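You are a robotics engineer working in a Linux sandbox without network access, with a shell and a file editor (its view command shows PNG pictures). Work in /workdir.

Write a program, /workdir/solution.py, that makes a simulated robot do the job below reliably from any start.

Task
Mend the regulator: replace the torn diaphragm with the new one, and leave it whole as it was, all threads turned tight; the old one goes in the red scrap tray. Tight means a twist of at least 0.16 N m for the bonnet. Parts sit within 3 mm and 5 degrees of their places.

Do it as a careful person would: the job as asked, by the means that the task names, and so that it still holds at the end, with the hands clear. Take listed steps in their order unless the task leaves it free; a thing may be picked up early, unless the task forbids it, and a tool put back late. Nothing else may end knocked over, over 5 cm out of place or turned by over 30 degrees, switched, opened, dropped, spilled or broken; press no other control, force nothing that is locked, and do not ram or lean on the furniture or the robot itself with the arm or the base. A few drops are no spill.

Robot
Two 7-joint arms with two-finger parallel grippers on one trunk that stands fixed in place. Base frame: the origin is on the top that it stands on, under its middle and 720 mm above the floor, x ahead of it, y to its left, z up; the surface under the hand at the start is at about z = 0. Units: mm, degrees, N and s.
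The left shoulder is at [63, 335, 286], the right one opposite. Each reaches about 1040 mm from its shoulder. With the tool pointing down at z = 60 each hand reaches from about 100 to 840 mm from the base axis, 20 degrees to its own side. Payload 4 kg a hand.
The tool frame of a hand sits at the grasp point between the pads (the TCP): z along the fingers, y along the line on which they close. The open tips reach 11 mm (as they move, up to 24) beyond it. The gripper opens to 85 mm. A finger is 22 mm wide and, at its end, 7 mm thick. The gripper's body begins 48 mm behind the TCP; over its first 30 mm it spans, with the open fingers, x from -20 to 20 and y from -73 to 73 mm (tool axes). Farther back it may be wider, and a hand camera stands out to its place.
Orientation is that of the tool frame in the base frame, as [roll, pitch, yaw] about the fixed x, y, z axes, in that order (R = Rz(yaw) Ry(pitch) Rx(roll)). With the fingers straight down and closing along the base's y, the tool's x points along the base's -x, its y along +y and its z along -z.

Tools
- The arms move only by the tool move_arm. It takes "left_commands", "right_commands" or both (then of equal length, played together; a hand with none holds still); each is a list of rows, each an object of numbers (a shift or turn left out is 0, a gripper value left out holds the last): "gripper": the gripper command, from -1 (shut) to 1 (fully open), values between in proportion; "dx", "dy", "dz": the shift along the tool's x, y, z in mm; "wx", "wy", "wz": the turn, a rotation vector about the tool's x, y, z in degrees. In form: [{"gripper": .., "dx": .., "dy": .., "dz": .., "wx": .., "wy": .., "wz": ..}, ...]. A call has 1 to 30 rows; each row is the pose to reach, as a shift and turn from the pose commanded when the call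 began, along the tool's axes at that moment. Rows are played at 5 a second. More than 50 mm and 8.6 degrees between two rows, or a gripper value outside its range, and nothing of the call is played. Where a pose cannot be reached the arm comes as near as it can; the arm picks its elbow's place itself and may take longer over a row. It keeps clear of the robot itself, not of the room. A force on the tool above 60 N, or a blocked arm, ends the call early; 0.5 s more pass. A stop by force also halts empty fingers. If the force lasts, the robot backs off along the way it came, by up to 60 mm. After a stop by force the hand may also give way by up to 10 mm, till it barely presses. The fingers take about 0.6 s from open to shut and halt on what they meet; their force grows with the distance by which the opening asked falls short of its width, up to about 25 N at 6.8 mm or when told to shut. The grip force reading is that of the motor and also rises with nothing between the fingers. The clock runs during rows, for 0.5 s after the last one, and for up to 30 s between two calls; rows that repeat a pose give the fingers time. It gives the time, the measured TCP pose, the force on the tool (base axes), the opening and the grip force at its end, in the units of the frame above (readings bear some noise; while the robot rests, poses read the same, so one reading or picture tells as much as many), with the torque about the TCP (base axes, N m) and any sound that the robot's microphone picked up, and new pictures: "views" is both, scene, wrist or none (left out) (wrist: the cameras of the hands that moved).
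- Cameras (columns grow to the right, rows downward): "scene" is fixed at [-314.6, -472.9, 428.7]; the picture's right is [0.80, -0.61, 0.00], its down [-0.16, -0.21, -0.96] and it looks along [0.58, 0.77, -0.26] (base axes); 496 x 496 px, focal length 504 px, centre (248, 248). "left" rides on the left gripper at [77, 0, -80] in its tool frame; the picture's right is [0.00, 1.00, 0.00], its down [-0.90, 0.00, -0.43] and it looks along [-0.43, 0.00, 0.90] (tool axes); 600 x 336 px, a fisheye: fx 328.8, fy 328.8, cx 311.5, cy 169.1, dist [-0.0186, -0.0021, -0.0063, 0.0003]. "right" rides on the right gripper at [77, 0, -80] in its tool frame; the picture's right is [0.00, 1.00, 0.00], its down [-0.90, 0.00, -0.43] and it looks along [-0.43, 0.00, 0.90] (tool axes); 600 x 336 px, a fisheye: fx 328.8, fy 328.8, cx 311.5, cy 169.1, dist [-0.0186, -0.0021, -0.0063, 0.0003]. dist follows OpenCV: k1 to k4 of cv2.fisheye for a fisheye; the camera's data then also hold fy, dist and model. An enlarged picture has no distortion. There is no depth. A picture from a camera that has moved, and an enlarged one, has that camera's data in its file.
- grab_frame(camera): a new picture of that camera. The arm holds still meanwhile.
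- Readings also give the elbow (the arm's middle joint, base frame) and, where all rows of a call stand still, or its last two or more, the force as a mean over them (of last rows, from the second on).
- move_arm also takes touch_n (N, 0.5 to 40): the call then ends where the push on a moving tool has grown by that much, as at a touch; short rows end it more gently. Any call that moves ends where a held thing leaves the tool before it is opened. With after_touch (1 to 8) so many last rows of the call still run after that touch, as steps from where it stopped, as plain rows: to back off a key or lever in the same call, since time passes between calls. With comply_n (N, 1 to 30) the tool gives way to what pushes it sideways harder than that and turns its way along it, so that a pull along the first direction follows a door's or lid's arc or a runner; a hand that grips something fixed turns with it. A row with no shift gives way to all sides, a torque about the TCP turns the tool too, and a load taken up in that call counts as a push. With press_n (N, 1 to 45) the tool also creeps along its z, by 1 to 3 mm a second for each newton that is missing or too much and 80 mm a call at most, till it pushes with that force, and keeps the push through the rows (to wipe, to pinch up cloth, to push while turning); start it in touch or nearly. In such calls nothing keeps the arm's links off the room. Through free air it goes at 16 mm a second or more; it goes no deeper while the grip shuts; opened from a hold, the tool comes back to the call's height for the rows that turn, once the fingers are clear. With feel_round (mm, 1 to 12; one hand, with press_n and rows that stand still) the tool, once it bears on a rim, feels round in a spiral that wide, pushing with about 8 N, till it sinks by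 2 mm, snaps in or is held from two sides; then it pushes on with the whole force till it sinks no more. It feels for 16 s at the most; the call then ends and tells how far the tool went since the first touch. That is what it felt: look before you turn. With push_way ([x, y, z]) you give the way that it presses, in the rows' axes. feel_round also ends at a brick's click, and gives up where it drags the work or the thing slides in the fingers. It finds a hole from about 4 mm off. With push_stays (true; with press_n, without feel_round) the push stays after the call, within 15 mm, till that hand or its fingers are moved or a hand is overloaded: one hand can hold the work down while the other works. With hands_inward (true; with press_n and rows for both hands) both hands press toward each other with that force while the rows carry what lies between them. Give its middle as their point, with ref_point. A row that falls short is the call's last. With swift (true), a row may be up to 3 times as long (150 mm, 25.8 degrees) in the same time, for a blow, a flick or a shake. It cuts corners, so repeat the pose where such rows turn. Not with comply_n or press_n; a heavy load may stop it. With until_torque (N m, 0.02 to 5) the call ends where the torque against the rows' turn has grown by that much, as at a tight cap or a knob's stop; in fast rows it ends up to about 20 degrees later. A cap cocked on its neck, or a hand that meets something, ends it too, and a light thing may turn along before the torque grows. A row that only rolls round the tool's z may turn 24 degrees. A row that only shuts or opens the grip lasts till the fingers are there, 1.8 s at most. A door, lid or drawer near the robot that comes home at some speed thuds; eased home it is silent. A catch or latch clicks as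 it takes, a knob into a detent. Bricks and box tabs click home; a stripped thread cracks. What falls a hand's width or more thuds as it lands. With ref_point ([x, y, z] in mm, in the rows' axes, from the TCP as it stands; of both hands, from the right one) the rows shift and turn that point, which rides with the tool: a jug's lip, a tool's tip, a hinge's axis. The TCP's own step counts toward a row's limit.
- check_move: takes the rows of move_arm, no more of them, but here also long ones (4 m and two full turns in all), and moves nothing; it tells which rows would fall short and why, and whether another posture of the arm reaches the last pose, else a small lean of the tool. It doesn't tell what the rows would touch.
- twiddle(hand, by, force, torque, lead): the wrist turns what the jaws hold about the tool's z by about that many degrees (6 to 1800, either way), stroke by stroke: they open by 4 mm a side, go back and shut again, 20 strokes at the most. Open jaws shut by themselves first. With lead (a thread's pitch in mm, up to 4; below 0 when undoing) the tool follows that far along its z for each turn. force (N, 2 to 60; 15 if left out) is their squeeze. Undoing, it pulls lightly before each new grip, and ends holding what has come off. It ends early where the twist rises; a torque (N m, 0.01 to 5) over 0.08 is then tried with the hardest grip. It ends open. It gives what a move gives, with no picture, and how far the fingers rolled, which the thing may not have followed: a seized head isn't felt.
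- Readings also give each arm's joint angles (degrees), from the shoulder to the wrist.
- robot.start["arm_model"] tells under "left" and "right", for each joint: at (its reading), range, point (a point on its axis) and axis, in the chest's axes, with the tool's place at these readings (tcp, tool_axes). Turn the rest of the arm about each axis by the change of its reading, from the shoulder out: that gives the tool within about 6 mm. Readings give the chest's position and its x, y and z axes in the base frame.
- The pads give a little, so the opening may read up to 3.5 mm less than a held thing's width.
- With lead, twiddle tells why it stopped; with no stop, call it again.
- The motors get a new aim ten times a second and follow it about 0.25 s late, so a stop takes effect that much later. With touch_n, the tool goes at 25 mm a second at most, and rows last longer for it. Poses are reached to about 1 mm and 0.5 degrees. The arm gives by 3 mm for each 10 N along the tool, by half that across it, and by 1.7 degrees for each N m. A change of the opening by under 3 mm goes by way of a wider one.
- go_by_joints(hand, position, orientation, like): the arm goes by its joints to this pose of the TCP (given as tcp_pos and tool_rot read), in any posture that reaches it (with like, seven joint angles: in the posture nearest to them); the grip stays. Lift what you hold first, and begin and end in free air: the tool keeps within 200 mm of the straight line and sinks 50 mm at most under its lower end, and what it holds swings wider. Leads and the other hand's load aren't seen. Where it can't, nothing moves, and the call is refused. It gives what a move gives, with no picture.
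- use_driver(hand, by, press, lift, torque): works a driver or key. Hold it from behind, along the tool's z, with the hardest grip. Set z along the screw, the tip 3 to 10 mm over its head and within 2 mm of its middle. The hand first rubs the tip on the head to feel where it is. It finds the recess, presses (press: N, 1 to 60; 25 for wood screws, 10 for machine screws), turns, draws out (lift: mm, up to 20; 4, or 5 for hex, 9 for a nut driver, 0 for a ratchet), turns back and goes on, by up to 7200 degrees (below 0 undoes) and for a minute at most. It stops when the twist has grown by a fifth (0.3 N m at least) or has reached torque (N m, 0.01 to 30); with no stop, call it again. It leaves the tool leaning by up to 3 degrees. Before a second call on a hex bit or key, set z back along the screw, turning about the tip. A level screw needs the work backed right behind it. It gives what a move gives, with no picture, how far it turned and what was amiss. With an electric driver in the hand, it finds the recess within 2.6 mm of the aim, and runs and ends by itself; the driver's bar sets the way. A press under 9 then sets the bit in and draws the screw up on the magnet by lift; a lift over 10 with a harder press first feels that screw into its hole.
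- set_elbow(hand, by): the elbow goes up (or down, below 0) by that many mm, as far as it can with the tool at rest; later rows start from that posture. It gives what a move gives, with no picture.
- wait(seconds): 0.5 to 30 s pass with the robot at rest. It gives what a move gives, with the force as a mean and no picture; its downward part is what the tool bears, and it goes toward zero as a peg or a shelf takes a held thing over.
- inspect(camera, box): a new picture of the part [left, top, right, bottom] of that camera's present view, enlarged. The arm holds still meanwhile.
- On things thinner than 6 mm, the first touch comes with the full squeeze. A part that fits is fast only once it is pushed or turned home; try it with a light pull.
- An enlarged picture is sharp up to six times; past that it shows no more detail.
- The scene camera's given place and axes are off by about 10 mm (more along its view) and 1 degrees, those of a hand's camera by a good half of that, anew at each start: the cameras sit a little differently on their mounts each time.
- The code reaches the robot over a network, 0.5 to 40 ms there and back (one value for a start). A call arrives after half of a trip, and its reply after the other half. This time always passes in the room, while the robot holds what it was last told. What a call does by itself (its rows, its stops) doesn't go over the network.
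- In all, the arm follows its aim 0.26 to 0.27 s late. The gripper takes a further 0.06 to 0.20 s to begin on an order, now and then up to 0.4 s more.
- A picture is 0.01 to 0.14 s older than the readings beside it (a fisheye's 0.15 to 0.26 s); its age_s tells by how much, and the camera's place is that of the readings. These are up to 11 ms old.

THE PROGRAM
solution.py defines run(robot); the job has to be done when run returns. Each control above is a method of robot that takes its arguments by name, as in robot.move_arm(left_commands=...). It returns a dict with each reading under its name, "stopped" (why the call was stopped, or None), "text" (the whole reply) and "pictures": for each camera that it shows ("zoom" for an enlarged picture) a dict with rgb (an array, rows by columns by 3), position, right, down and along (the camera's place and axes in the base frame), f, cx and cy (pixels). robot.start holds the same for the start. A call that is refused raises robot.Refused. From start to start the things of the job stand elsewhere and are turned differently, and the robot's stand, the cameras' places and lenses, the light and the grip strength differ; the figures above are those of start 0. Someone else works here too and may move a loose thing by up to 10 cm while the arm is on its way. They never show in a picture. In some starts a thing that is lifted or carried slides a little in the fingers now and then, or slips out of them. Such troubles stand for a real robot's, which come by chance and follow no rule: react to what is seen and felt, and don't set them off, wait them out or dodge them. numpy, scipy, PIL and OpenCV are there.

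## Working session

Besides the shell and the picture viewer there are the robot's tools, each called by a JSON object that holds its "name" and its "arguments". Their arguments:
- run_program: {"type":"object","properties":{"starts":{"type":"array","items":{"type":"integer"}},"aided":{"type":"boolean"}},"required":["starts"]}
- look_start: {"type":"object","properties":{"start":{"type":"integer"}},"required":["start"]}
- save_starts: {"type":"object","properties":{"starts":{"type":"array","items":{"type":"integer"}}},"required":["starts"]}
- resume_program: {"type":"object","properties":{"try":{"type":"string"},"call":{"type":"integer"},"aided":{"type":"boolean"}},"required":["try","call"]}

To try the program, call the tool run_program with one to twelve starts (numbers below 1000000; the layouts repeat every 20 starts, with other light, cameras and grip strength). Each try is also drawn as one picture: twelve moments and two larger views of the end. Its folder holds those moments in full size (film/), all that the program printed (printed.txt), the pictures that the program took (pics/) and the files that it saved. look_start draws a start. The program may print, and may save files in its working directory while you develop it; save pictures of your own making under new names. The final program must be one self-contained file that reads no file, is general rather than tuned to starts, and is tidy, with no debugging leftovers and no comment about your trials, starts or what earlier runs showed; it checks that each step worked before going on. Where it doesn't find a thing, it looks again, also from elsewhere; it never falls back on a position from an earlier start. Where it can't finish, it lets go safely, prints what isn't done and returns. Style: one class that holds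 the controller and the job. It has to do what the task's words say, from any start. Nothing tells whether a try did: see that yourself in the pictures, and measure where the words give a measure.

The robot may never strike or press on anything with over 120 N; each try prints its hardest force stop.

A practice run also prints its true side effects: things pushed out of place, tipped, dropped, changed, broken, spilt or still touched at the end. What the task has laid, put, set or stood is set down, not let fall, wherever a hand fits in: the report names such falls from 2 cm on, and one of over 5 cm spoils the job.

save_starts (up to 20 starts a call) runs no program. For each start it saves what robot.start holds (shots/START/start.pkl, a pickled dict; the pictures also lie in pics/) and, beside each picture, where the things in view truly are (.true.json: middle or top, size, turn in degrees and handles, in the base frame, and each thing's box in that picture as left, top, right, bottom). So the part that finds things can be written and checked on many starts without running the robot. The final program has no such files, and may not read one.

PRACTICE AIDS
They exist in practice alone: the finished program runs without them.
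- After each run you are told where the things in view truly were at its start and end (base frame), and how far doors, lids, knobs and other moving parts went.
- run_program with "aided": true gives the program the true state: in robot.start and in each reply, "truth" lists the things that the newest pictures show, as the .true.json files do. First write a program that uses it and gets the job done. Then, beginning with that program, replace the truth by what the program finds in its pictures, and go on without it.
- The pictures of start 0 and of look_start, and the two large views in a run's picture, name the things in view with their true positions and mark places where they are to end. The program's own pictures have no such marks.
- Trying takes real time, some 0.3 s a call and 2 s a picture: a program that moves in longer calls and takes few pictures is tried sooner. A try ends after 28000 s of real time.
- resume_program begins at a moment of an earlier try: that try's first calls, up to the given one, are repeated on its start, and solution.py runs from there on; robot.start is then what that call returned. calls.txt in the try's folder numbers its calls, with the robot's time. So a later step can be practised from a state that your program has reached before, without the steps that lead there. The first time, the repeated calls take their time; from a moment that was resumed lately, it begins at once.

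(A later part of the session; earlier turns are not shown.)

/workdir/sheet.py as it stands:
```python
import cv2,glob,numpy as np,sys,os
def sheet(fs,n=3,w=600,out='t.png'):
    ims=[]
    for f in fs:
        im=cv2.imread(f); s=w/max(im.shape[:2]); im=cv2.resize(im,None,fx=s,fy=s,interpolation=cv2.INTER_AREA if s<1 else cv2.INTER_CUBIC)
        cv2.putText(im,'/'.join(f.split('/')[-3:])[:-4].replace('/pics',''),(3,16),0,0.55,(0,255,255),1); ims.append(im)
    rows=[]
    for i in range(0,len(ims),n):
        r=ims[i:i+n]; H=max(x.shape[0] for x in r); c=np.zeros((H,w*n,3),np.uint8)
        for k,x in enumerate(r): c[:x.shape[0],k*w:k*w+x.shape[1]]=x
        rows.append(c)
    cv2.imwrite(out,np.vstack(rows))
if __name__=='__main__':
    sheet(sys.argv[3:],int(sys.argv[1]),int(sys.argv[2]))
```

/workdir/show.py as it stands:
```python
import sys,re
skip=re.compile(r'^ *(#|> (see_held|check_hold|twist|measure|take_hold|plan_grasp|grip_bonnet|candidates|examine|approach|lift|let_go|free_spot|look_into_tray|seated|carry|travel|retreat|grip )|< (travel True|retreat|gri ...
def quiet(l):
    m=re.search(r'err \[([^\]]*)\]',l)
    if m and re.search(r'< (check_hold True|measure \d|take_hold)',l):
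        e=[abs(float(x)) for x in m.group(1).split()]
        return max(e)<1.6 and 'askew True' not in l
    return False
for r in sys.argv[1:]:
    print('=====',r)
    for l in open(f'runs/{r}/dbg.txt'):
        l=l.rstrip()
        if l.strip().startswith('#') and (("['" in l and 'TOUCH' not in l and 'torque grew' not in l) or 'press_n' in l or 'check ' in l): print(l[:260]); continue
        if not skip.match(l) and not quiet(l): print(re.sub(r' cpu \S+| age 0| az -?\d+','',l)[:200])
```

{"name": "run_program", "arguments": {"starts": [210,211,212,213,214,215,216,217,218,219], "aided": true}}

```text
start 210: the program ran to its end; ended at 497 s after 400 calls; force stops 0; side effects: none; picture: runs/036_start210/film.png
truly, at the start (base frame, mm): diaphragm middle [360.0, 121.0, 11.0], turned 158.0 degrees; bonnet middle [295.0, 115.0, 88.0], turned -90.0 degrees; red scrap tray top [320.0, 280.0, 4.0], turned -90.0 degrees; dust cap middle [595.0, 650.0, 355.0], turned 0.0 degrees; regulator leaflet middle [573.0, 79.0, 133.0], turned -91.0 degrees; pulse sensor middle [230.0, -180.0, 28.0], turned -90.0 degrees; gas meter middle [660.0, 635.0, 220.0], turned 0.0 degrees; scrap tray middle [320.0, 280.0, 12.0], turned -90.0 degrees; yellow hose plug middle [144.0, 482.0, 8.0], turned -90.0 degrees; yellow hose plug middle [144.0, 538.0, 8.0], turned -90.0 degrees; green hose plug middle [144.0, 590.0, 8.0], turned -90.0 degrees
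truly, at the end (base frame, mm): diaphragm middle [296.0, 115.0, 69.0], turned -154.0 degrees; bonnet middle [295.0, 115.0, 88.0], turned 38.0 degrees; torn diaphragm middle [322.0, 282.0, 15.0], turned -70.0 degrees; red scrap tray top [320.0, 279.0, 4.0], turned -90.0 degrees; scrap tray middle [320.0, 279.0, 12.0], turned -90.0 degrees; regulator leaflet middle [573.0, 79.0, 133.0], turned -91.0 degrees; dust cap middle [595.0, 650.0, 355.0], turned 0.0 degrees; pulse sensor middle [230.0, -180.0, 28.0], turned -90.0 degrees
The bonnet was tightened with 0.27 N m.
The regulator is mended.
calls 400 pics 53 clock 496.9

start 211: the program ran to its end; ended at 513 s after 400 calls; force stops 0; side effects: none; picture: runs/036_start211/film.png
truly, at the start (base frame, mm): diaphragm middle [149.0, -49.0, 11.0], turned -156.0 degrees; bonnet middle [295.0, 115.0, 88.0], turned -90.0 degrees; red scrap tray top [320.0, 280.0, 4.0], turned -90.0 degrees; dust cap middle [595.0, 650.0, 355.0], turned 0.0 degrees; gas meter middle [660.0, 635.0, 220.0], turned 0.0 degrees; dust cap middle [725.0, 650.0, 355.0], turned 0.0 degrees; regulator leaflet middle [581.0, 161.0, 133.0], turned -95.0 degrees; scrap tray middle [320.0, 280.0, 12.0], turned -90.0 degrees; pulse sensor middle [230.0, -180.0, 28.0], turned -90.0 degrees
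truly, at the end (base frame, mm): diaphragm middle [295.0, 115.0, 69.0], turned -118.0 degrees; bonnet middle [295.0, 115.0, 88.0], turned 33.0 degrees; torn diaphragm middle [320.0, 282.0, 15.0], turned -71.0 degrees; red scrap tray top [320.0, 280.0, 4.0], turned -90.0 degrees; scrap tray middle [320.0, 280.0, 12.0], turned -90.0 degrees; regulator leaflet middle [581.0, 161.0, 133.0], turned -95.0 degrees; dust cap middle [595.0, 650.0, 355.0], turned 0.0 degrees; pulse sensor middle [230.0, -180.0, 28.0], turned -90.0 degrees
The bonnet was tightened with 0.28 N m.
The regulator is mended.
calls 400 pics 53 clock 513.5

start 212: the program ran to its end; ended at 517 s after 415 calls; force stops 0; side effects: none; picture: runs/036_start212/film.png
truly, at the start (base frame, mm): diaphragm middle [192.0, 71.0, 11.0], turned -163.0 degrees; bonnet middle [295.0, 65.0, 88.0], turned -90.0 degrees; red scrap tray top [320.0, 230.0, 4.0], turned -90.0 degrees; dust cap middle [595.0, 600.0, 355.0], turned 0.0 degrees; scrap tray middle [320.0, 230.0, 12.0], turned -90.0 degrees; regulator leaflet middle [565.0, 9.0, 133.0], turned -75.0 degrees; gas meter middle [660.0, 585.0, 220.0], turned 0.0 degrees; dust cap middle [725.0, 600.0, 355.0], turned 0.0 degrees; yellow hose plug middle [144.0, 432.0, 8.0], turned -90.0 degrees; yellow hose plug middle [144.0, 488.0, 8.0], turned -90.0 degrees; pulse sensor middle [230.0, -230.0, 28.0], turned -90.0 degrees
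truly, at the end (base frame, mm): diaphragm middle [294.0, 65.0, 69.0], turned -175.0 degrees; bonnet middle [295.0, 65.0, 88.0], turned 54.0 degrees; torn diaphragm middle [321.0, 233.0, 15.0], turned -85.0 degrees; red scrap tray top [320.0, 230.0, 4.0], turned -90.0 degrees; scrap tray middle [320.0, 230.0, 12.0], turned -90.0 degrees; dust cap middle [595.0, 600.0, 355.0], turned 0.0 degrees; regulator leaflet middle [565.0, 9.0, 133.0], turned -75.0 degrees; pulse sensor middle [230.0, -230.0, 28.0], turned -90.0 degrees
The bonnet was tightened with 0.28 N m.
The regulator is mended.
calls 415 pics 60 clock 516.9

start 213: the program ran to its end; ended at 489 s after 381 calls; force stops 0; side effects: none; picture: runs/036_start213/film.png
truly, at the start (base frame, mm): diaphragm middle [395.0, -246.0, 11.0], turned 105.0 degrees; bonnet middle [295.0, 65.0, 88.0], turned -90.0 degrees; red scrap tray top [320.0, 230.0, 4.0], turned -90.0 degrees; regulator leaflet middle [560.0, 133.0, 133.0], turned -79.0 degrees; scrap tray middle [320.0, 230.0, 12.0], turned -90.0 degrees; pulse sensor middle [230.0, -230.0, 28.0], turned -90.0 degrees; dust cap middle [595.0, 600.0, 355.0], turned 0.0 degrees
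truly, at the end (base frame, mm): diaphragm middle [295.0, 65.0, 69.0], turned 150.0 degrees; bonnet middle [295.0, 65.0, 88.0], turned 36.0 degrees; torn diaphragm middle [322.0, 232.0, 15.0], turned -39.0 degrees; red scrap tray top [320.0, 230.0, 4.0], turned -90.0 degrees; scrap tray middle [320.0, 230.0, 12.0], turned -90.0 degrees; regulator leaflet middle [560.0, 133.0, 133.0], turned -79.0 degrees; dust cap middle [595.0, 600.0, 355.0], turned 0.0 degrees; pulse sensor middle [230.0, -230.0, 28.0], turned -90.0 degrees
The bonnet was tightened with 0.28 N m.
The regulator is mended.
calls 381 pics 53 clock 489.0

start 214: the program ran to its end; ended at 509 s after 406 calls; force stops 0; side effects: none; picture: runs/036_start214/film.png
truly, at the start (base frame, mm): diaphragm middle [111.0, 61.0, 11.0], turned -9.0 degrees; bonnet middle [295.0, 65.0, 88.0], turned -90.0 degrees; red scrap tray top [320.0, 230.0, 4.0], turned -90.0 degrees; regulator leaflet middle [540.0, -2.0, 133.0], turned -96.0 degrees; scrap tray middle [320.0, 230.0, 12.0], turned -90.0 degrees; dust cap middle [595.0, 600.0, 355.0], turned 0.0 degrees; pulse sensor middle [230.0, -230.0, 28.0], turned -90.0 degrees; yellow hose plug middle [144.0, 432.0, 8.0], turned -90.0 degrees; yellow hose plug middle [144.0, 488.0, 8.0], turned -90.0 degrees; gas meter middle [660.0, 585.0, 220.0], turned 0.0 degrees
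truly, at the end (base frame, mm): diaphragm middle [296.0, 65.0, 69.0], turned -1.0 degrees; bonnet middle [295.0, 65.0, 88.0], turned 50.0 degrees; torn diaphragm middle [321.0, 230.0, 15.0], turned -84.0 degrees; red scrap tray top [320.0, 230.0, 4.0], turned -90.0 degrees; regulator leaflet middle [540.0, -2.0, 133.0], turned -96.0 degrees; scrap tray middle [320.0, 230.0, 12.0], turned -90.0 degrees; dust cap middle [595.0, 600.0, 355.0], turned 0.0 degrees; pulse sensor middle [230.0, -230.0, 28.0], turned -90.0 degrees
The bonnet was tightened with 0.27 N m.
The regulator is mended.
calls 406 pics 53 clock 509.4

start 215: the program ran to its end; ended at 514 s after 413 calls; force stops 0; side effects: none; picture: runs/036_start215/film.png
truly, at the start (base frame, mm): diaphragm middle [98.0, -25.0, 11.0], turned -173.0 degrees; bonnet middle [295.0, 65.0, 88.0], turned -90.0 degrees; red scrap tray top [320.0, 230.0, 4.0], turned -90.0 degrees; dust cap middle [595.0, 600.0, 355.0], turned 0.0 degrees; gas meter middle [660.0, 585.0, 220.0], turned 0.0 degrees; dust cap middle [725.0, 600.0, 355.0], turned 0.0 degrees; regulator leaflet middle [599.0, 45.0, 133.0], turned -90.0 degrees; pulse sensor middle [230.0, -230.0, 28.0], turned -90.0 degrees; scrap tray middle [320.0, 230.0, 12.0], turned -90.0 degrees
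truly, at the end (base frame, mm): diaphragm middle [295.0, 65.0, 69.0], turned -152.0 degrees; bonnet middle [295.0, 65.0, 88.0], turned 18.0 degrees; torn diaphragm middle [321.0, 231.0, 15.0], turned -39.0 degrees; red scrap tray top [320.0, 230.0, 4.0], turned -90.0 degrees; scrap tray middle [320.0, 230.0, 12.0], turned -90.0 degrees; dust cap middle [595.0, 600.0, 355.0], turned 0.0 degrees; regulator leaflet middle [599.0, 45.0, 133.0], turned -90.0 degrees; pulse sensor middle [230.0, -230.0, 28.0], turned -90.0 degrees
The bonnet was tightened with 0.27 N m.
The regulator is mended.
calls 413 pics 60 clock 513.5

start 216: the program ran to its end; ended at 587 s after 463 calls; force stops 0; side effects: none; picture: runs/036_start216/film.png
truly, at the start (base frame, mm): diaphragm middle [291.0, -139.0, 11.0], turned -115.0 degrees; bonnet middle [295.0, 65.0, 88.0], turned -90.0 degrees; red scrap tray top [320.0, 230.0, 4.0], turned -90.0 degrees; regulator leaflet middle [542.0, 57.0, 133.0], turned -85.0 degrees; scrap tray middle [320.0, 230.0, 12.0], turned -90.0 degrees; pulse sensor middle [230.0, -230.0, 28.0], turned -90.0 degrees; dust cap middle [595.0, 600.0, 355.0], turned 0.0 degrees
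truly, at the end (base frame, mm): diaphragm middle [295.0, 64.0, 69.0], turned -96.0 degrees; bonnet middle [295.0, 65.0, 88.0], turned -138.0 degrees; torn diaphragm middle [321.0, 231.0, 15.0], turned -84.0 degrees; red scrap tray top [320.0, 230.0, 4.0], turned -90.0 degrees; regulator leaflet middle [542.0, 57.0, 133.0], turned -85.0 degrees; scrap tray middle [320.0, 230.0, 12.0], turned -90.0 degrees; dust cap middle [595.0, 600.0, 355.0], turned 0.0 degrees; pulse sensor middle [230.0, -230.0, 28.0], turned -90.0 degrees
The bonnet was tightened with 0.28 N m.
The regulator is mended.
calls 463 pics 70 clock 586.8

start 217: the program ran to its end; ended at 672 s after 541 calls; force stops 0; side effects: none; picture: runs/036_start217/film.png
truly, at the start (base frame, mm): diaphragm middle [182.0, -43.0, 11.0], turned -74.0 degrees; bonnet middle [295.0, 65.0, 88.0], turned -90.0 degrees; red scrap tray top [320.0, 230.0, 4.0], turned -90.0 degrees; dust cap middle [595.0, 600.0, 355.0], turned 0.0 degrees; regulator leaflet middle [569.0, 10.0, 133.0], turned -94.0 degrees; dust cap middle [725.0, 600.0, 355.0], turned 0.0 degrees; gas meter middle [660.0, 585.0, 220.0], turned 0.0 degrees; pulse sensor middle [230.0, -230.0, 28.0], turned -90.0 degrees; turbine meter leaflet middle [584.0, -450.0, 133.0], turned -90.0 degrees
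truly, at the end (base frame, mm): diaphragm middle [295.0, 65.0, 69.0], turned -97.0 degrees; bonnet middle [295.0, 65.0, 88.0], turned 113.0 degrees; torn diaphragm middle [320.0, 233.0, 15.0], turned -84.0 degrees; red scrap tray top [320.0, 230.0, 4.0], turned -90.0 degrees; scrap tray middle [320.0, 230.0, 12.0], turned -90.0 degrees; regulator leaflet middle [569.0, 11.0, 133.0], turned -94.0 degrees; dust cap middle [595.0, 600.0, 355.0], turned 0.0 degrees; pulse sensor middle [230.0, -230.0, 28.0], turned -90.0 degrees
The bonnet was tightened with 0.28 N m.
The regulator is mended.
calls 541 pics 82 clock 672.1

start 218: the program ran to its end; ended at 681 s after 530 calls; force stops 0; side effects: none; picture: runs/036_start218/film.png
truly, at the start (base frame, mm): diaphragm middle [301.0, 75.0, 11.0], turned 74.0 degrees; bonnet middle [295.0, 165.0, 88.0], turned -90.0 degrees; red scrap tray top [320.0, 330.0, 4.0], turned -90.0 degrees; dust cap middle [595.0, 700.0, 355.0], turned 0.0 degrees; regulator leaflet middle [550.0, 202.0, 133.0], turned -97.0 degrees; gas meter middle [660.0, 685.0, 220.0], turned 0.0 degrees; dust cap middle [725.0, 700.0, 355.0], turned 0.0 degrees; pulse sensor middle [230.0, -130.0, 28.0], turned -90.0 degrees; scrap tray middle [320.0, 330.0, 12.0], turned -90.0 degrees
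truly, at the end (base frame, mm): bonnet middle [295.0, 165.0, 88.0], turned 57.0 degrees; torn diaphragm middle [322.0, 332.0, 15.0], turned -71.0 degrees; red scrap tray top [320.0, 331.0, 4.0], turned -90.0 degrees; regulator leaflet middle [551.0, 204.0, 133.0], turned -97.0 degrees; scrap tray middle [320.0, 331.0, 12.0], turned -90.0 degrees; dust cap middle [595.0, 700.0, 355.0], turned 0.0 degrees; pulse sensor middle [230.0, -130.0, 28.0], turned -90.0 degrees
The bonnet was tightened with 0.28 N m.
The regulator is mended.
calls 530 pics 62 clock 680.8

start 219: the program ran to its end; ended at 488 s after 397 calls; force stops 0; side effects: none; picture: runs/036_start219/film.png
truly, at the start (base frame, mm): diaphragm middle [335.0, 110.0, 11.0], turned -96.0 degrees; bonnet middle [245.0, 65.0, 88.0], turned -90.0 degrees; red scrap tray top [270.0, 230.0, 4.0], turned -90.0 degrees; dust cap middle [545.0, 600.0, 355.0], turned 0.0 degrees; regulator leaflet middle [536.0, 72.0, 133.0], turned -93.0 degrees; gas meter middle [610.0, 585.0, 220.0], turned 0.0 degrees; dust cap middle [675.0, 600.0, 355.0], turned 0.0 degrees; scrap tray middle [270.0, 230.0, 12.0], turned -90.0 degrees
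truly, at the end (base frame, mm): diaphragm middle [245.0, 65.0, 69.0], turned -104.0 degrees; bonnet middle [245.0, 65.0, 88.0], turned 34.0 degrees; torn diaphragm middle [272.0, 233.0, 15.0], turned -101.0 degrees; red scrap tray top [270.0, 230.0, 4.0], turned -90.0 degrees; dust cap middle [545.0, 600.0, 355.0], turned 0.0 degrees; scrap tray middle [270.0, 230.0, 12.0], turned -90.0 degrees; regulator leaflet middle [536.0, 72.0, 133.0], turned -93.0 degrees; pulse sensor middle [180.0, -230.0, 28.0], turned -90.0 degrees; dust cap middle [675.0, 600.0, 355.0], turned 0.0 degrees; gas meter middle [610.0, 585.0, 220.0], turned 0.0 degrees
The bonnet was tightened with 0.27 N m.
The regulator is mended.
calls 397 pics 53 clock 488.2
```

```bash
cd /workdir; python ev.py 036 | cut -c1-400; python show.py 036_start218 | cut -c1-200 | sed -n 1,200p | grep -v "locate\|plan_grasp"
```

```text
036_start210 Fmax 5 | 
036_start211 Fmax 7 slide:spring[ 2.3 17.3 7.3] feel | 
036_start212 Fmax 5 slide:new[ 0.6 20.6 6.9] instF:new | 
036_start213 Fmax 4 slide:spring[ 0.5 20.  8. ] | 
036_start214 Fmax 7 | 
036_start215 Fmax 4 slide:spring[ 0.2 18.2 6.4] slide:new[ 5.2 15.8 17.6] ERR[5, 0, 6] instF:new ERR[3, 4, 7] ERR[2, 2, 8] | 
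036_start216 Fmax 6 SLIP:bonnet@#127 setF:bonnet respin pickF:bonnet search:bonnet | 
036_start217 Fmax 4 slide:spring[ 0.2 19.6 6.8] SLIP:bonnet@#292 instF:bonnet search:bonnet slide:bonnet[-3.9 12.3 76.5] SLIP:bonnet@#379 instF:bonnet search:bonnet | 
036_start218 Fmax 6 pickF:spring search:spring slide:spring[ 2.2 16.2 -89.6] slide:spring[-1.1 20.9 64.5] feel | 
036_start219 Fmax 8 | 
===== 036_start218
> survey
  < candidates [<[294.5 164.5  46.3] tilt 0 s0.82> <[488.8  87.8  31.6] tilt 0 s0.35> <[ 334.3 -386.4  -13.8] tilt 0 s0.28>]
  > calibrate [294.5 164.5]
  < calibrate True mount [ 2.5  2.8 -0.9 -0.   0.7  0. ] body [294.9 164.1] grey [149. 149. 145.] TRUE [295.0, 165.0, 88.0]
  > search scrap tray [<rec> <rec> <rec> <rec>]
    < candidates [<[319.2 329.3   1.4] tilt 0 s0.96>]
  < search <[319.2 329.3   0. ] tilt 0> pose <[319.2 329.3   0. ] tilt 0>
  > search new diaphragm [<rec> <rec> <rec> <rec>]
    < candidates [<[300.1  74.9  -2.4] tilt 0 s0.77>]
    < examine <[300.5  74.1   0. ] tilt 0> pose <[300.5  74.1   0. ] tilt 0> TRUE mid [301.0, 75.0, 11.0] tilt 0 err [-0.5 -0.9  0. ] RT 0.95
  < search <[300.5  74.1   0. ] tilt 0> pose <[300.5  74.1   0. ] tilt 0> TRUE mid [301.0, 75.0, 11.0] tilt 0 err [-0.5 -0.9  0. ]
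< survey None
> unscrew
  < twist -0.16
  < twist -0.04
  > spin_off 51
  < spin_off None
< unscrew None
> clear bonnet
  < free_spot [[185. 115.] -105.35]
  > set_down [185. 115.] 0 -105.35
  < set_down True
< clear None
> clear spring
  > pick spring
      < measure None pose <[294.9 164.1  63. ] tilt 0> TRUE mid [380.0, 211.0, 10.0] tilt 90 err [-85.1 -46.9  73. ] age 17 LK spring 0.00
    < grip False
  < pick False
    < examine None RT 0.00
    > search spring
      < candidates [<[379.3 209.8 -15.9] tilt 0 s0.46>]
      < examine <[394.8 222.8  11.8] tilt 92> pose <[394.8 222.8  11.8] tilt 92> TRUE mid [380.0, 211.0, 10.0] tilt 90 err [-0.5 -1.1  1. ] RT 0.92
    < search <[394.8 222.8  11.8] tilt 92> pose <[394.8 222.8  11.8] tilt 92> TRUE mid [380.0, 211.0, 10.0] tilt 90 err [-0.5 -1.1  1. ]
  > pick spring
      < take_hold None pose <[396.2 222.8  10.7] tilt 89> TRUE mid [381.0, 210.0, 10.0] tilt 90 err [-0.  -0.1  1. ] grasp [  2.2  16.2 -89.6] askew True
  < pick True
  < free_spot [[385.  90.] -232.37]
  > set_down [385.  90.] 0 -232.37
        < check_hold True pose <[395.7 222.8 115.1] tilt 90> TRUE mid [381.0, 210.0, 115.0] tilt 89 err [-0.6 -0.1  0.2] grasp [  2.2  16.2 -89.6] askew True
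      < check_hold True pose <[397.5  75.1 113.5] tilt 90> TRUE mid [385.0, 91.0, 113.0] tilt 89 err [ 0.3 -0.1  0.7] grasp [  2.2  16.2 -89.6] askew True
      < check_hold True pose <[397.4  72.   28.5] tilt 90> TRUE mid [385.0, 88.0, 28.0] tilt 89 err [ 0.2 -0.1  0.7] grasp [  2.2  16.2 -89.6] askew True
  < set_down True
  > pick spring
      < measure 0.60 pose <[373.2 103.7  10.5] tilt 90> TRUE mid [385.0, 90.0, 10.0] tilt 90 err [ 0.5 -2.1  0.7] LK spring 0.98
      < take_hold None pose <[373.9 104.2  10.5] tilt 90> TRUE mid [385.0, 90.0, 10.0] tilt 90 err [ 1.2 -1.6  0.7] grasp [-1.1 20.9 64.5] askew True
  < pick True
  < free_spot [[385.  90.] -147.37]
  > set_down [385.  90.] 0 -147.37
        < check_hold True pose <[374.3 103.9 115.6] tilt 90> TRUE mid [385.0, 89.0, 116.0] tilt 90 err [ 1.6 -0.9 -0.2] grasp [-1.1 20.9 64.5] askew True
      < check_hold True pose <[368.8  80.  114.8] tilt 64> TRUE mid [383.0, 89.0, 123.0] tilt 65 err [1.  0.8 0.4] grasp [-1.1 20.9 64.5] askew True
      < check_hold True pose <[384.9  89.7  18.4] tilt 0> TRUE mid [385.0, 90.0, 37.0] tilt 1 err [-0.1 -0.3  1.4] grasp [-1.1 20.9 64.5] askew True
  < set_down True
< clear None
> scrap
foreign area 0
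  < look_into_tray False LK scrap 0.97
  > pick torn diaphragm
      < measure 0.51 pose <[295.3 164.4  58. ] tilt 0> TRUE mid [296.0, 166.0, 69.0] tilt 0 err [-0.7 -1.6  0. ] LK torn 0.96
      < measure 0.93 pose <[294.4 164.1  58. ] tilt 0> TRUE mid [296.0, 166.0, 69.0] tilt 0 err [-1.6 -1.9  0. ] LK torn 0.94
  < pick True
  > set_down [320.6 330.2] 4 -111.30
        < check_hold True pose <[295.3 164.1  93.7] tilt 0> TRUE mid [297.0, 165.0, 105.0] tilt 1 err [-1.6 -0.9 -0.3] grasp [-0.8 21.   0. ] askew False
  < set_down True
foreign area 1075
  < look_into_tray True LK scrap 0.85
< scrap None
> assemble
  > pick new diaphragm
  < pick True
  > install
    #352 move n3 {'press_n': 10, 'feel_round': 3} t452.9 [295.0, 163.4, 90.8] [-179.7, -1.5, 64.4] F[-1.7, 1.2, 0.2] T0.0 op11.8 ['the right tool went since the first touch: [-0.6, -2.4, -2.2]', 'stop
  < install True
  > pick spring
  < pick True
  > install
  < install True
  > pick bonnet
  < pick True
  > install
  < install True
< assemble None
> tighten
  > draw_tight 51.39
    < twist 0.21
    < twist 0.16
    < twist 0.21
    < twist 0.19
    < twist 0.18
    < twist 0.22
    < twist 0.28
  < draw_tight True
  > check_bonnet_home 1070.70
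  < check_bonnet_home None
< tighten None
> withdraw
< withdraw None
```

View /workdir/runs/036_start218/film.png

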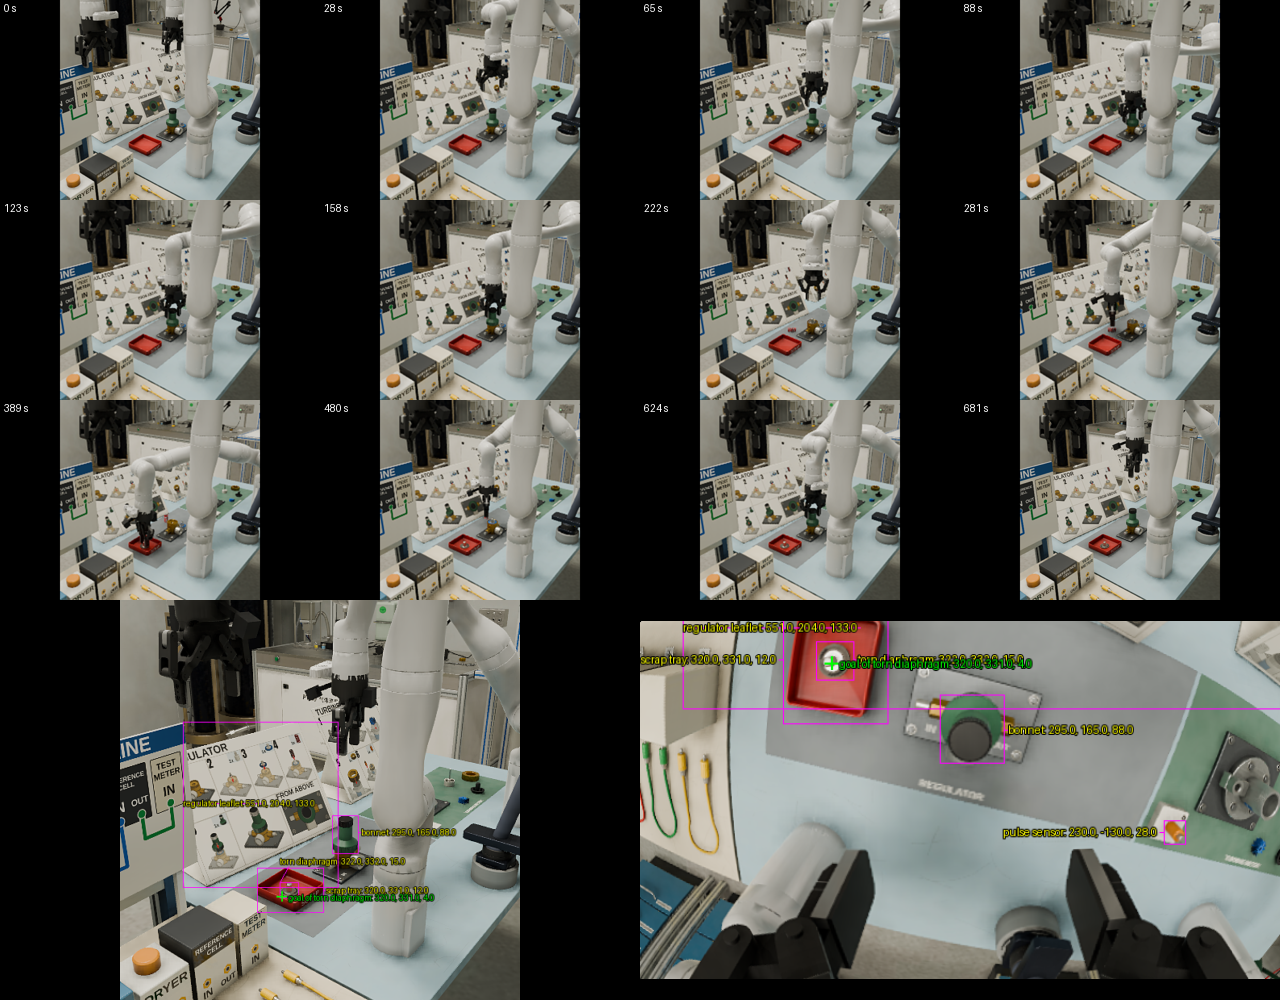

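```bash
cd /workdir; grep -n "" runs/036_start218/dbg.txt | sed -n '/> spin_off/,/search spring/p' | tail -75 | cut -c1-230; cat runs/036_start218/printed.txt
```

```text
219:      < lift True cpu 0.5
220:      > travel [185.  115.2 183.3] -105.35
221:        #157 move n13  t203.6 [185.2, 114.3, 184.6] [-179.8, 0.0, 75.0] F[-0.1, 0.4, -1.4] T0.01 op32.5 
222:      < travel True cpu 0.0
223:      > check_hold 
224:        > see_held 
225:          #158 inspect pic16
226:        < see_held [-0.1 17.8  0.6] pose <[185.  114.3 129.3] tilt 0 az -42> TRUE mid [185.0, 115.0, 166.0] tilt 0 err [ 0.1 -0.8  0.3] age 0 grasp [-0.2 18.3 -0.1] askew False LK bonnet 0.99 cpu 0.5
227:      < check_hold True pose <[185.  114.3 129.3] tilt 0 az -42> TRUE mid [185.0, 115.0, 166.0] tilt 0 err [ 0.1 -0.8  0.3] age 0 grasp [-0.2 18.3 -0.1] askew False cpu 0.5
228:      #159 move n2  t205.1 [185.3, 114.3, 182.9] [-179.8, 0.0, 74.5] F[0.2, -0.3, -0.9] T-0.03 op32.5 
229:      #160 move n24 {'touch_n': 4} t210.4 [184.0, 114.4, 73.0] [-179.8, 0.0, 74.5] F[0.6, 0.7, -1.6] T-0.01 op32.5 
230:      > check_hold 
231:        > see_held 
232:          #161 inspect pic17
233:        < see_held [-0.  17.9  0.8] pose <[183.8 114.4  17.7] tilt 0 az -42> TRUE mid [184.0, 115.0, 54.0] tilt 0 err [-0.1 -0.7  0.7] age 0 grasp [-0.2 18.3 -0.1] askew False LK bonnet 0.97 cpu 0.5
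234:      < check_hold True pose <[183.8 114.4  17.7] tilt 0 az -42> TRUE mid [184.0, 115.0, 54.0] tilt 0 err [-0.1 -0.7  0.7] age 0 grasp [-0.2 18.3 -0.1] askew False cpu 0.5
235:    < carry True cpu 1.5
236:    #162 move n1 {'touch_n': 3} t211.8 [186.4, 114.2, 66.3] [179.8, 0.2, 74.5] F[-0.3, 0.0, -1.5] T0.0 op32.5 
237:    #163 move n12 {'touch_n': 2.5} t214.1 [185.1, 114.8, 55.9] [179.8, 0.1, 74.5] F[-0.1, -0.1, 0.2] T0.02 op32.5 ['TOUCH']
238:    > let_go 116
239:      #164 move n2  t215.3 [185.4, 115.3, 55.9] [179.8, 0.1, 74.5] F[0.8, -0.5, 0.4] T0.0 op51.6 
240:      #165 move n2  t216.4 [186.6, 114.5, 116.4] [179.8, 0.1, 74.5] F[-0.7, 1.0, -0.2] T0.01 op51.6 
241:      #166 move n3  t217.6 [186.7, 114.5, 116.3] [-179.8, -0.2, 74.5] F[0.5, 0.5, 0.4] T0.0 op51.6 
242:    < let_go None cpu 0.0
243:    > measure bonnet
244:      #167 inspect pic18
245:    < measure 0.45 pose <[184.9 114.3   0. ] tilt 0 az 0> TRUE mid [185.0, 115.0, 37.0] tilt 0 err [-0.1 -0.7  0. ] age 0 LK bonnet 0.94 cpu 0.2
246:  < set_down True cpu 1.7
247:  > locate bonnet
248:  < locate <[184.9 114.3   0. ] tilt 0 az 0> cpu 0.0
249:< clear None cpu 1.7
250:> clear spring
251:  > locate spring
252:  < locate <[294.9 164.1  63. ] tilt 0 az 0> cpu 0.0
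253:  > pick spring
254:    > locate spring
255:    < locate <[294.9 164.1  63. ] tilt 0 az 0> cpu 0.0
256:    > plan_grasp spring
257:    < plan_grasp <grasp [294.9 164.1 103. ] twist 60 w20 tilt 0 True> cpu 0.0
258:    > approach <grasp [294.9 164.1 103. ] twist 60 w20 tilt 0 True>
259:      #169 move n2  t219.0 [184.5, 115.0, 190.2] [-179.9, 0.1, 74.6] F[0.3, -0.1, 0.0] T-0.02 op51.6 
260:      > travel [294.9 164.1 190.2] -55.10
261:        #171 move n7  t221.0 [296.3, 164.7, 189.8] [-180.0, 0.0, 125.0] F[-0.4, -0.2, 0.0] T0.01 op39.9 
262:      < travel True cpu 0.0
263:      #172 move n3  t222.2 [294.5, 163.7, 190.1] [179.9, 0.0, 124.9] F[-0.4, 0.0, 0.4] T0.05 op39.9 
264:      #173 move n7 {'touch_n': 4} t224.9 [295.1, 165.2, 145.3] [180.0, 0.0, 124.9] F[-0.8, 0.5, -0.3] T-0.01 op39.8 
265:    < approach True cpu 0.0
266:    > grip spring <grasp [294.9 164.1 103. ] twist 60 w20 tilt 0 True>
267:      > measure spring
268:        #174 inspect pic19
269:      < measure None pose <[294.9 164.1  63. ] tilt 0 az 0> TRUE mid [380.0, 211.0, 10.0] tilt 90 err [-85.1 -46.9  73. ] age 17 LK spring 0.00 cpu 0.1
270:    < grip False cpu 0.1
271:    > retreat 145.00
272:      #175 move n2  t226.1 [294.5, 164.7, 188.9] [179.9, -0.1, 124.8] F[0.4, 0.6, -0.6] T0.05 op39.9 
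273:    < retreat None cpu 0.0
274:  < pick False cpu 0.2
275:  > locate spring
276:    > examine spring [294.9 164.1  83. ]
277:      #177 move n3  t227.4 [294.3, 162.4, 302.2] [179.9, -0.1, 124.9] F[0.0, 0.1, -0.7] T0.02 op39.5 
278:      > travel [324.8 166.6 300. ] -175.10
279:        #179 move n19  t231.8 [325.7, 169.3, 297.7] [179.6, 0.2, 4.8] F[1.6, 0.0, 0.0] T0.01 op85.2 
280:      < travel True cpu 0.0
281:      #180 inspect pic20
282:      #182 move n1  t232.7 [325.6, 169.1, 300.9] [-180.0, -0.3, 4.8] F[0.1, 0.2, -0.1] T0.0 op85.2 
283:      > travel [307.6 191.2 300. ] -115.10
284:        #184 move n11  t235.5 [307.9, 191.3, 298.6] [-179.9, -0.1, 64.8] F[-0.4, 0.8, 0.2] T0.01 op85.2 
285:      < travel True cpu 0.0
286:      #185 inspect pic21
287:      #187 move n1  t236.4 [307.8, 191.0, 300.6] [-179.9, -0.1, 64.8] F[0.7, 0.2, -1.0] T-0.03 op85.2 
288:      > travel [277.7 188.7 300. ] -55.10
289:        #189 move n11  t239.2 [278.6, 187.9, 302.0] [-179.9, 0.0, 125.0] F[0.3, 0.5, -0.4] T0.04 op85.2 
290:      < travel True cpu 0.0
291:      #190 inspect pic22
292:    < examine None RT 0.00 cpu 1.7
293:    > search spring
The bonnet was tightened with 0.28 N m.
The regulator is mended.
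calls 530 pics 62 clock 680.8
```

```bash
cd /workdir; for s in 211 216 217; do python show.py 036_start$s | cut -c1-200 | grep -v "locate\|plan_grasp\|twist" | sed -n '12,200p' | grep -v "^ *< measure [0-9]\|< pick True\|< clear None"; done
```

```text
  < search <[149.  -48.8   0. ] tilt 0> pose <[149.  -48.8   0. ] tilt 0> TRUE mid [149.0, -49.0, 11.0] tilt 0 err [-0.   0.2  0. ]
< survey None
> unscrew
  > spin_off 51
  < spin_off None
< unscrew None
> clear bonnet
  < free_spot [[415. 100.] -129.19]
  > set_down [415. 100.] 0 -129.19
  < set_down True
> clear spring
  > pick spring
      < take_hold None pose <[295. 117.  63.] tilt 0> TRUE mid [294.0, 115.0, 83.0] tilt 0 err [ 1.  2. -0.] grasp [ 1.2 20.  -0.1] askew False
  < free_spot [[330. -15.] -130.12]
  > set_down [330. -15.] 0 -130.12
        < check_hold True pose <[295.4 117.2 104.6] tilt 0> TRUE mid [295.0, 115.0, 125.0] tilt 0 err [ 0.4  2.2 -0.4] grasp [ 1.2 20.  -0.1] askew False
      < check_hold True pose <[328.  -15.8 109.2] tilt 7> TRUE mid [328.0, -16.0, 126.0] tilt 0 err [1.5 2.2 3. ] grasp [ 2.3 17.3  7.3] askew True
      < check_hold True pose <[331.1 -15.6  16.6] tilt 1> TRUE mid [330.0, -17.0, 35.0] tilt 7 err [0.8 1.  1.5] grasp [ 1.4 18.8  6. ] askew True
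  < set_down True
> scrap
foreign area 0
  < look_into_tray False LK scrap 0.97
  > pick torn diaphragm
  > set_down [320.1 281.3] 4 -112.79
  < set_down True
foreign area 1061
  < look_into_tray True LK scrap 0.86
< scrap None
> assemble
  > pick new diaphragm
  > install
    #232 move n3 {'press_n': 10, 'feel_round': 3} t303.8 [294.1, 114.5, 90.5] [179.8, -1.4, 65.9] F[0.8, 2.0, 5.2] T-0.03 op11.9 ['the right tool went since the first touch: [-0.7, -0.7, 0.0]']
  < install True
  > pick spring
  > install
  < install True
  > pick bonnet
  > install
  < install True
< assemble None
> tighten
  > draw_tight 51.40
  < draw_tight True
  > check_bonnet_home 1068.10
  < check_bonnet_home None
< tighten None
> withdraw
< withdraw None
    < examine <[ 291.1 -139.     0. ] tilt 0> pose <[ 291.1 -139.     0. ] tilt 0> TRUE mid [291.0, -139.0, 11.0] tilt 0 err [ 0.1 -0.   0. ] RT 0.95
  < search <[ 291.1 -139.     0. ] tilt 0> pose <[ 291.1 -139.     0. ] tilt 0> TRUE mid [291.0, -139.0, 11.0] tilt 0 err [ 0.1 -0.   0. ]
< survey None
> unscrew
  > spin_off 51
  < spin_off None
< unscrew None
> clear bonnet
  < free_spot [[295. -55.] -129.97]
  > set_down [295. -55.] 0 -129.97
        #127 move n5  t169.4 [295.1, 64.6, 183.5] [180.0, -0.2, 149.8] F[-0.2, 0.7, 0.3] T0.01 op0.0 ['stopped in row 5 (right hand): the held thing left the tool; the commanded pose is now the measur
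        < check_hold False
      < lift False
    < carry False
  < set_down False
    < examine <[295.4  64.5  55.7] tilt 0> pose <[295.4  64.5  55.7] tilt 0> TRUE mid [295.0, 65.0, 93.0] tilt 0 err [ 0.4 -0.5 -0.3] RT 0.97
  > pick bonnet
  < free_spot [[295. -55.] -129.97]
  > set_down [295. -55.] 0 -129.97
        > spin_off 56
        < spin_off None
  < set_down True
> clear spring
  > pick spring
  < free_spot [[390. -10.] -105.44]
  > set_down [390. -10.] 0 -105.44
  < set_down True
> scrap
foreign area 0
  < look_into_tray False LK scrap 0.97
  > pick torn diaphragm
  > set_down [320.7 230.2] 4 -114.67
  < set_down True
foreign area 1064
  < look_into_tray True LK scrap 0.86
< scrap None
> assemble
  > pick new diaphragm
  > install
  < install True
  > pick spring
  > install
  < install True
  > pick bonnet
      < measure None pose <[295.6 -55.7   0. ] tilt 0> TRUE mid [226.0, -98.0, 37.0] tilt 0 err [69.6 42.3  0. ] LK bonnet 0.00
    < grip False
  < pick False
  > pick bonnet
      < examine None RT 0.00
      > search bonnet
        < candidates [<[225.1 -99.4  -1. ] tilt 0 s0.85> <[500.2 -75.6  42.6] tilt 0 s0.43> <[500.4  94.1  43.8] tilt 0 s0.40>]
        < examine <[226.  -98.5   0. ] tilt 0> pose <[226.  -98.5   0. ] tilt 0> TRUE mid [226.0, -98.0, 37.0] tilt 0 err [-0.  -0.5  0. ] RT 0.97
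      < search <[226.  -98.5   0. ] tilt 0> pose <[226.  -98.5   0. ] tilt 0> TRUE mid [226.0, -98.0, 37.0] tilt 0 err [-0.  -0.5  0. ]
  > install
  < install True
< assemble None
> tighten
  > draw_tight 51.39
  < draw_tight True
  > check_bonnet_home 1071.00
  < check_bonnet_home None
< tighten None
> withdraw
< withdraw None
  < search <[181.4 -43.2   0. ] tilt 0> pose <[181.4 -43.2   0. ] tilt 0> TRUE mid [182.0, -43.0, 11.0] tilt 0 err [-0.6 -0.2  0. ]
< survey None
> unscrew
  > spin_off 51
  < spin_off None
< unscrew None
> clear bonnet
  < free_spot [[320. -60.] -133.38]
  > set_down [320. -60.] 0 -133.38
  < set_down True
> clear spring
  > pick spring
  < free_spot [[410. 100.] -128.79]
  > set_down [410. 100.] 0 -128.79
        < check_hold True pose <[291.8  64.2 106.2] tilt 7> TRUE mid [295.0, 65.0, 125.0] tilt 0 err [-0.9 -0.1  1. ] grasp [ 0.2 19.6  6.8] askew True
      < check_hold True pose <[409.3  97.9 106.9] tilt 6> TRUE mid [411.0, 100.0, 125.0] tilt 1 err [-0.4 -0.5  1.8] grasp [ 0.8 19.   6.5] askew True
      < check_hold True pose <[409.7 100.8  17.7] tilt 0> TRUE mid [410.0, 101.0, 36.0] tilt 7 err [-0.2 -0.1  1.7] grasp [ 1.1 18.7  6.8] askew True
  < set_down True
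> scrap
foreign area 0
  < look_into_tray False LK scrap 0.98
  > pick torn diaphragm
  > set_down [319.6 231.2] 4 -114.54
  < set_down True
foreign area 1061
  < look_into_tray True LK scrap 0.86
< scrap None
> assemble
  > pick new diaphragm
  > install
  < install True
  > pick spring
  > install
  < install True
  > pick bonnet
  > install
      #292 move n9  t349.9 [318.5, -60.9, 183.1] [179.8, -0.1, 46.4] F[0.2, 0.2, -0.1] T0.0 op0.1 ['stopped in row 9 (right hand): the held thing left the tool; the commanded pose is now the measured 
      < check_hold False
    < lift False
  < install False
  > clear bonnet
      < examine None RT 0.00
      > search bonnet
        < candidates [<[ 392.7 -128.1   12.4] tilt 0 s0.43> <[ 507.7 -113.9   42.4] tilt 0 s0.43> <[572.7  49.    6.5] tilt 0 s0.33>]
        < examine <[ 378.3 -113.3   31.9] tilt 102> pose <[ 378.3 -113.3   31.9] tilt 102> TRUE mid [407.0, -138.0, 24.0] tilt 102 err [-1.8  0.5  0.2] RT 0.92
      < search <[ 378.3 -113.3   31.9] tilt 102> pose <[ 378.3 -113.3   31.9] tilt 102> TRUE mid [407.0, -138.0, 24.0] tilt 102 err [-1.8  0.5  0.2]
    > pick bonnet
        < take_hold None pose <[ 378.5 -114.3   31.6] tilt 102> TRUE mid [406.0, -138.0, 24.0] tilt 102 err [-0.5 -0.5  0.2] grasp [-3.9 12.3 76.5] askew True
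    < free_spot [[395.  -5.] -95.43]
    > set_down [395.  -5.] 0 -95.43
          < check_hold True pose <[ 379.5 -113.4  159.2] tilt 102> TRUE mid [406.0, -138.0, 151.0] tilt 102 err [0.5 0.4 0.8] grasp [-3.9 12.3 76.5] askew True
        < check_hold True pose <[391.2 -40.7 156.3] tilt 76> TRUE mid [395.0, -5.0, 165.0] tilt 77 err [-0.2  0.   0.1] grasp [-3.9 12.3 76.5] askew True
        < check_hold True pose <[394.5 -12.8  24. ] tilt 12> TRUE mid [395.0, -5.0, 60.0] tilt 12 err [ 0.1 -0.1  0.2] grasp [-3.9 12.3 76.5] askew True
    < set_down True
  > pick bonnet
  > install
      #379 move n9  t469.2 [392.8, -15.5, 183.2] [-179.9, 0.2, 58.7] F[0.3, -0.6, 0.9] T0.0 op0.0 ['stopped in row 9 (right hand): the held thing left the tool; the commanded pose is now the measured 
      < check_hold False
    < lift False
  < install False
  > clear bonnet
      < examine <[375.8 -12.8   0. ] tilt 0> pose <[375.8 -12.8   0. ] tilt 0> TRUE mid [377.0, -12.0, 37.0] tilt 0 err [-1.2 -0.8  0. ] RT 0.97
      > search bonnet
        < candidates [<[376.3 -12.6   1.4] tilt 0 s0.87> <[ 507.8 -114.8   43.1] tilt 0 s0.44> <[568.5  44.3  11. ] tilt 0 s0.34>]
        < examine <[375.7 -12.7   0. ] tilt 0> pose <[375.7 -12.7   0. ] tilt 0> TRUE mid [377.0, -12.0, 37.0] tilt 0 err [-1.3 -0.7  0. ] RT 0.96
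      < search <[375.7 -12.7   0. ] tilt 0> pose <[375.7 -12.7   0. ] tilt 0> TRUE mid [377.0, -12.0, 37.0] tilt 0 err [-1.3 -0.7  0. ]
  > pick bonnet
  > install
  < install True
< assemble None
> tighten
  > draw_tight 51.40
  < draw_tight True
  > check_bonnet_home 1068.70
  < check_bonnet_home None
< tighten None
> withdraw
< withdraw None
```

```bash
cd /workdir; grep -n "" runs/036_start218/dbg.txt | sed -n 168,222p | cut -c1-250; ls runs/036_start218/pics | sed -n 20,45p
```

```text
168:      #125 move n8  t158.3 [294.6, 163.7, 110.1] [180.0, 0.0, -25.6] F[0.4, 0.9, -0.2] T-0.03 op51.6 
169:      #126 move n2  t159.2 [294.3, 164.2, 108.3] [179.9, 0.0, -24.9] F[0.0, 0.2, 0.3] T0.0 op51.6 
170:      #127 move n2  t160.2 [294.7, 163.4, 109.6] [179.9, 0.0, -24.9] F[-1.8, -0.8, -0.1] T0.01 op51.6 
171:      #128 move n2  t161.2 [294.3, 164.3, 108.5] [179.9, 0.0, -24.9] F[0.4, 0.3, -0.1] T-0.02 op51.6 
172:      #129 move n2  t162.1 [295.8, 163.9, 109.6] [179.9, 0.0, -24.9] F[-0.3, -0.4, -0.1] T-0.03 op51.6 
173:      #130 move n2  t163.1 [295.0, 164.9, 108.5] [179.9, 0.0, -24.9] F[-0.5, -0.1, 0.0] T-0.01 op51.6 
174:      #131 move n2  t164.1 [294.7, 163.4, 108.4] [179.9, 0.0, -24.9] F[0.5, 0.1, 0.6] T-0.04 op51.6 
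175:      #132 move n2  t165.0 [295.6, 164.0, 109.5] [179.9, 0.0, -24.9] F[0.3, 0.1, 0.2] T0.0 op51.6 
176:      #133 move n3  t166.6 [295.8, 164.5, 109.7] [180.0, 0.0, -24.9] F[0.9, 1.9, 0.0] T-0.01 op32.3 
177:    < grip_bonnet None cpu 0.0
178:    #134 move n12  t169.7 [294.4, 165.3, 110.4] [179.9, 0.1, 155.2] F[1.9, 0.7, 2.4] T0.02 op32.3 
179:    > grip_bonnet 54.87 -90
180:      #135 move n2  t171.3 [293.3, 164.8, 109.4] [-179.7, -0.1, 155.2] F[0.2, 0.0, -0.1] T0.02 op51.9 
181:      #136 move n8  t174.3 [294.8, 165.4, 109.9] [179.8, 0.0, -25.2] F[0.3, 0.1, -0.3] T-0.04 op51.9 
182:      #137 move n2  t175.2 [294.9, 163.8, 109.1] [179.8, 0.0, -25.2] F[0.5, 0.3, 0.3] T0.0 op51.9 
183:      #138 move n3  t176.6 [295.2, 164.6, 109.4] [179.9, 0.0, -25.1] F[0.9, 2.5, 0.3] T0.01 op32.4 
184:    < grip_bonnet None cpu 0.0
185:    #139 move n12  t179.7 [295.0, 164.7, 110.1] [179.9, -0.3, 155.2] F[-1.9, 2.5, -1.3] T0.0 op32.4 
186:    > grip_bonnet 55.65 -90
187:      #140 move n2  t180.9 [296.4, 163.1, 110.0] [-179.9, 0.1, 155.2] F[0.3, 0.1, 0.3] T0.02 op51.6 
188:      #141 move n8  t184.1 [295.6, 163.2, 110.2] [-179.9, 0.0, -25.5] F[-0.5, -0.6, 0.4] T-0.01 op51.6 
189:      #142 move n2  t185.0 [295.4, 163.7, 111.2] [-179.9, -0.1, -24.9] F[-0.1, 0.2, 0.7] T0.01 op51.6 
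190:      #143 move n2  t186.0 [294.6, 164.6, 110.2] [-179.9, -0.1, -24.9] F[-0.4, 0.1, -0.1] T0.01 op51.6 
191:      #144 move n2  t187.0 [294.6, 164.6, 110.4] [-179.9, -0.1, -24.9] F[0.2, -0.2, 0.2] T-0.02 op51.6 
192:      #145 move n2  t187.9 [295.3, 163.6, 111.2] [-179.9, -0.1, -24.9] F[0.3, 0.6, -0.3] T-0.03 op51.6 
193:      #146 move n2  t188.9 [294.5, 164.6, 111.3] [-179.9, -0.1, -24.9] F[-0.5, -0.4, 0.0] T0.0 op51.6 
194:      #147 move n2  t189.8 [294.8, 164.3, 111.2] [-179.9, 0.0, -24.9] F[-0.9, 0.2, -0.4] T0.02 op51.6 
195:      #148 move n3  t191.2 [295.0, 164.5, 111.3] [180.0, 0.1, -24.9] F[-0.1, 1.8, 0.0] T-0.01 op32.5 
196:    < grip_bonnet None cpu 0.0
197:    #149 move n12  t194.3 [294.9, 164.6, 111.3] [179.9, 0.1, 155.2] F[1.2, 1.0, 0.2] T0.01 op32.5 
198:    > take_hold bonnet <[294.9 164.1  56. ] tilt 0 az 0>
199:      > see_held 
200:        #150 inspect pic14
201:      < see_held [ 0.3 18.   0.6] pose <[295.1 164.6  56. ] tilt 0 az -115> TRUE mid [295.0, 165.0, 93.0] tilt 0 err [ 0.1 -0.4  0. ] age 0 grasp [-0.2 18.3 -0.1] askew False LK bonnet 0.97 cpu 0.5
202:    < take_hold None pose <[295.1 164.6  56. ] tilt 0 az -115> TRUE mid [295.0, 165.0, 93.0] tilt 0 err [ 0.1 -0.4  0. ] age 0 grasp [-0.2 18.3 -0.1] askew False cpu 0.5
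203:    #151 move n7 {'touch_n': 6} t196.9 [294.2, 162.6, 122.8] [180.0, 0.1, 154.9] F[-0.5, 0.1, -0.7] T0.02 op32.5 
204:  < spin_off None cpu 0.7
205:< unscrew None cpu 0.8
206:> clear bonnet
207:  > free_spot 
208:  < free_spot [[185. 115.] -105.35] cpu 0.0
209:  > set_down [185. 115.] 0 -105.35
210:    > carry [185. 115.] 18 -105.35
211:      > lift 
212:        #153 move n4 {'touch_n': 12} t198.3 [294.0, 163.6, 142.6] [180.0, 0.1, 154.9] F[-0.6, -1.0, -1.6] T0.03 op32.5 
213:        #154 move n5  t199.9 [294.9, 164.5, 183.7] [180.0, 0.1, 154.9] F[0.7, -0.2, -0.7] T-0.01 op32.5 
214:        > check_hold 
215:          > see_held 
216:            #155 inspect pic15
217:          < see_held [ 0.6 17.3  1. ] pose <[295.1 164.4 128.4] tilt 0 az -25> TRUE mid [295.0, 165.0, 165.0] tilt 0 err [ 0.1 -0.6  0.4] age 0 grasp [-0.2 18.3 -0.1] askew False LK bonnet 0.97 cpu 0.5
218:        < check_hold True pose <[295.1 164.4 128.4] tilt 0 az -25> TRUE mid [295.0, 165.0, 165.0] tilt 0 err [ 0.1 -0.6  0.4] age 0 grasp [-0.2 18.3 -0.1] askew False cpu 0.5
219:      < lift True cpu 0.5
220:      > travel [185.  115.2 183.3] -105.35
221:        #157 move n13  t203.6 [185.2, 114.3, 184.6] [-179.8, 0.0, 75.0] F[-0.1, 0.4, -1.4] T0.01 op32.5 
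222:      < travel True cpu 0.0
031_zoom.png
036_zoom.json
036_zoom.png
040_zoom.json
040_zoom.png
045_zoom.json
045_zoom.png
051_zoom.json
051_zoom.png
057_zoom.json
057_zoom.png
061_zoom.json
061_zoom.png
177_zoom.json
177_zoom.png
183_zoom.json
183_zoom.png
186_zoom.json
186_zoom.png
190_zoom.json
190_zoom.png
196_zoom.json
196_zoom.png
204_zoom.json
204_zoom.png
210_zoom.json
```

```bash
cd /workdir; python sheet.py 4 1400 runs/036_start218/pics/177_zoom.png runs/036_start218/pics/183_zoom.png runs/036_start218/pics/186_zoom.png runs/036_start218/pics/204_zoom.png; ls runs/036_start218/film
```

```text
00_0s.png
01_28s.png
02_65s.png
03_88s.png
04_123s.png
05_158s.png
06_222s.png
07_281s.png
08_389s.png
09_480s.png
10_624s.png
11_681s.png
```

View /workdir/t.png

```text
read_image /workdir/t.png failed: ret.returncode=1, ret.stderr=b'convert: the picture is 5600x1400 pixels; each side may be at most 4096\n'
```

```bash
cd /workdir; python sheet.py 4 330 runs/036_start218/pics/177_zoom.png runs/036_start218/pics/183_zoom.png runs/036_start218/pics/186_zoom.png runs/036_start218/pics/204_zoom.png
```

```text
(no output)
```

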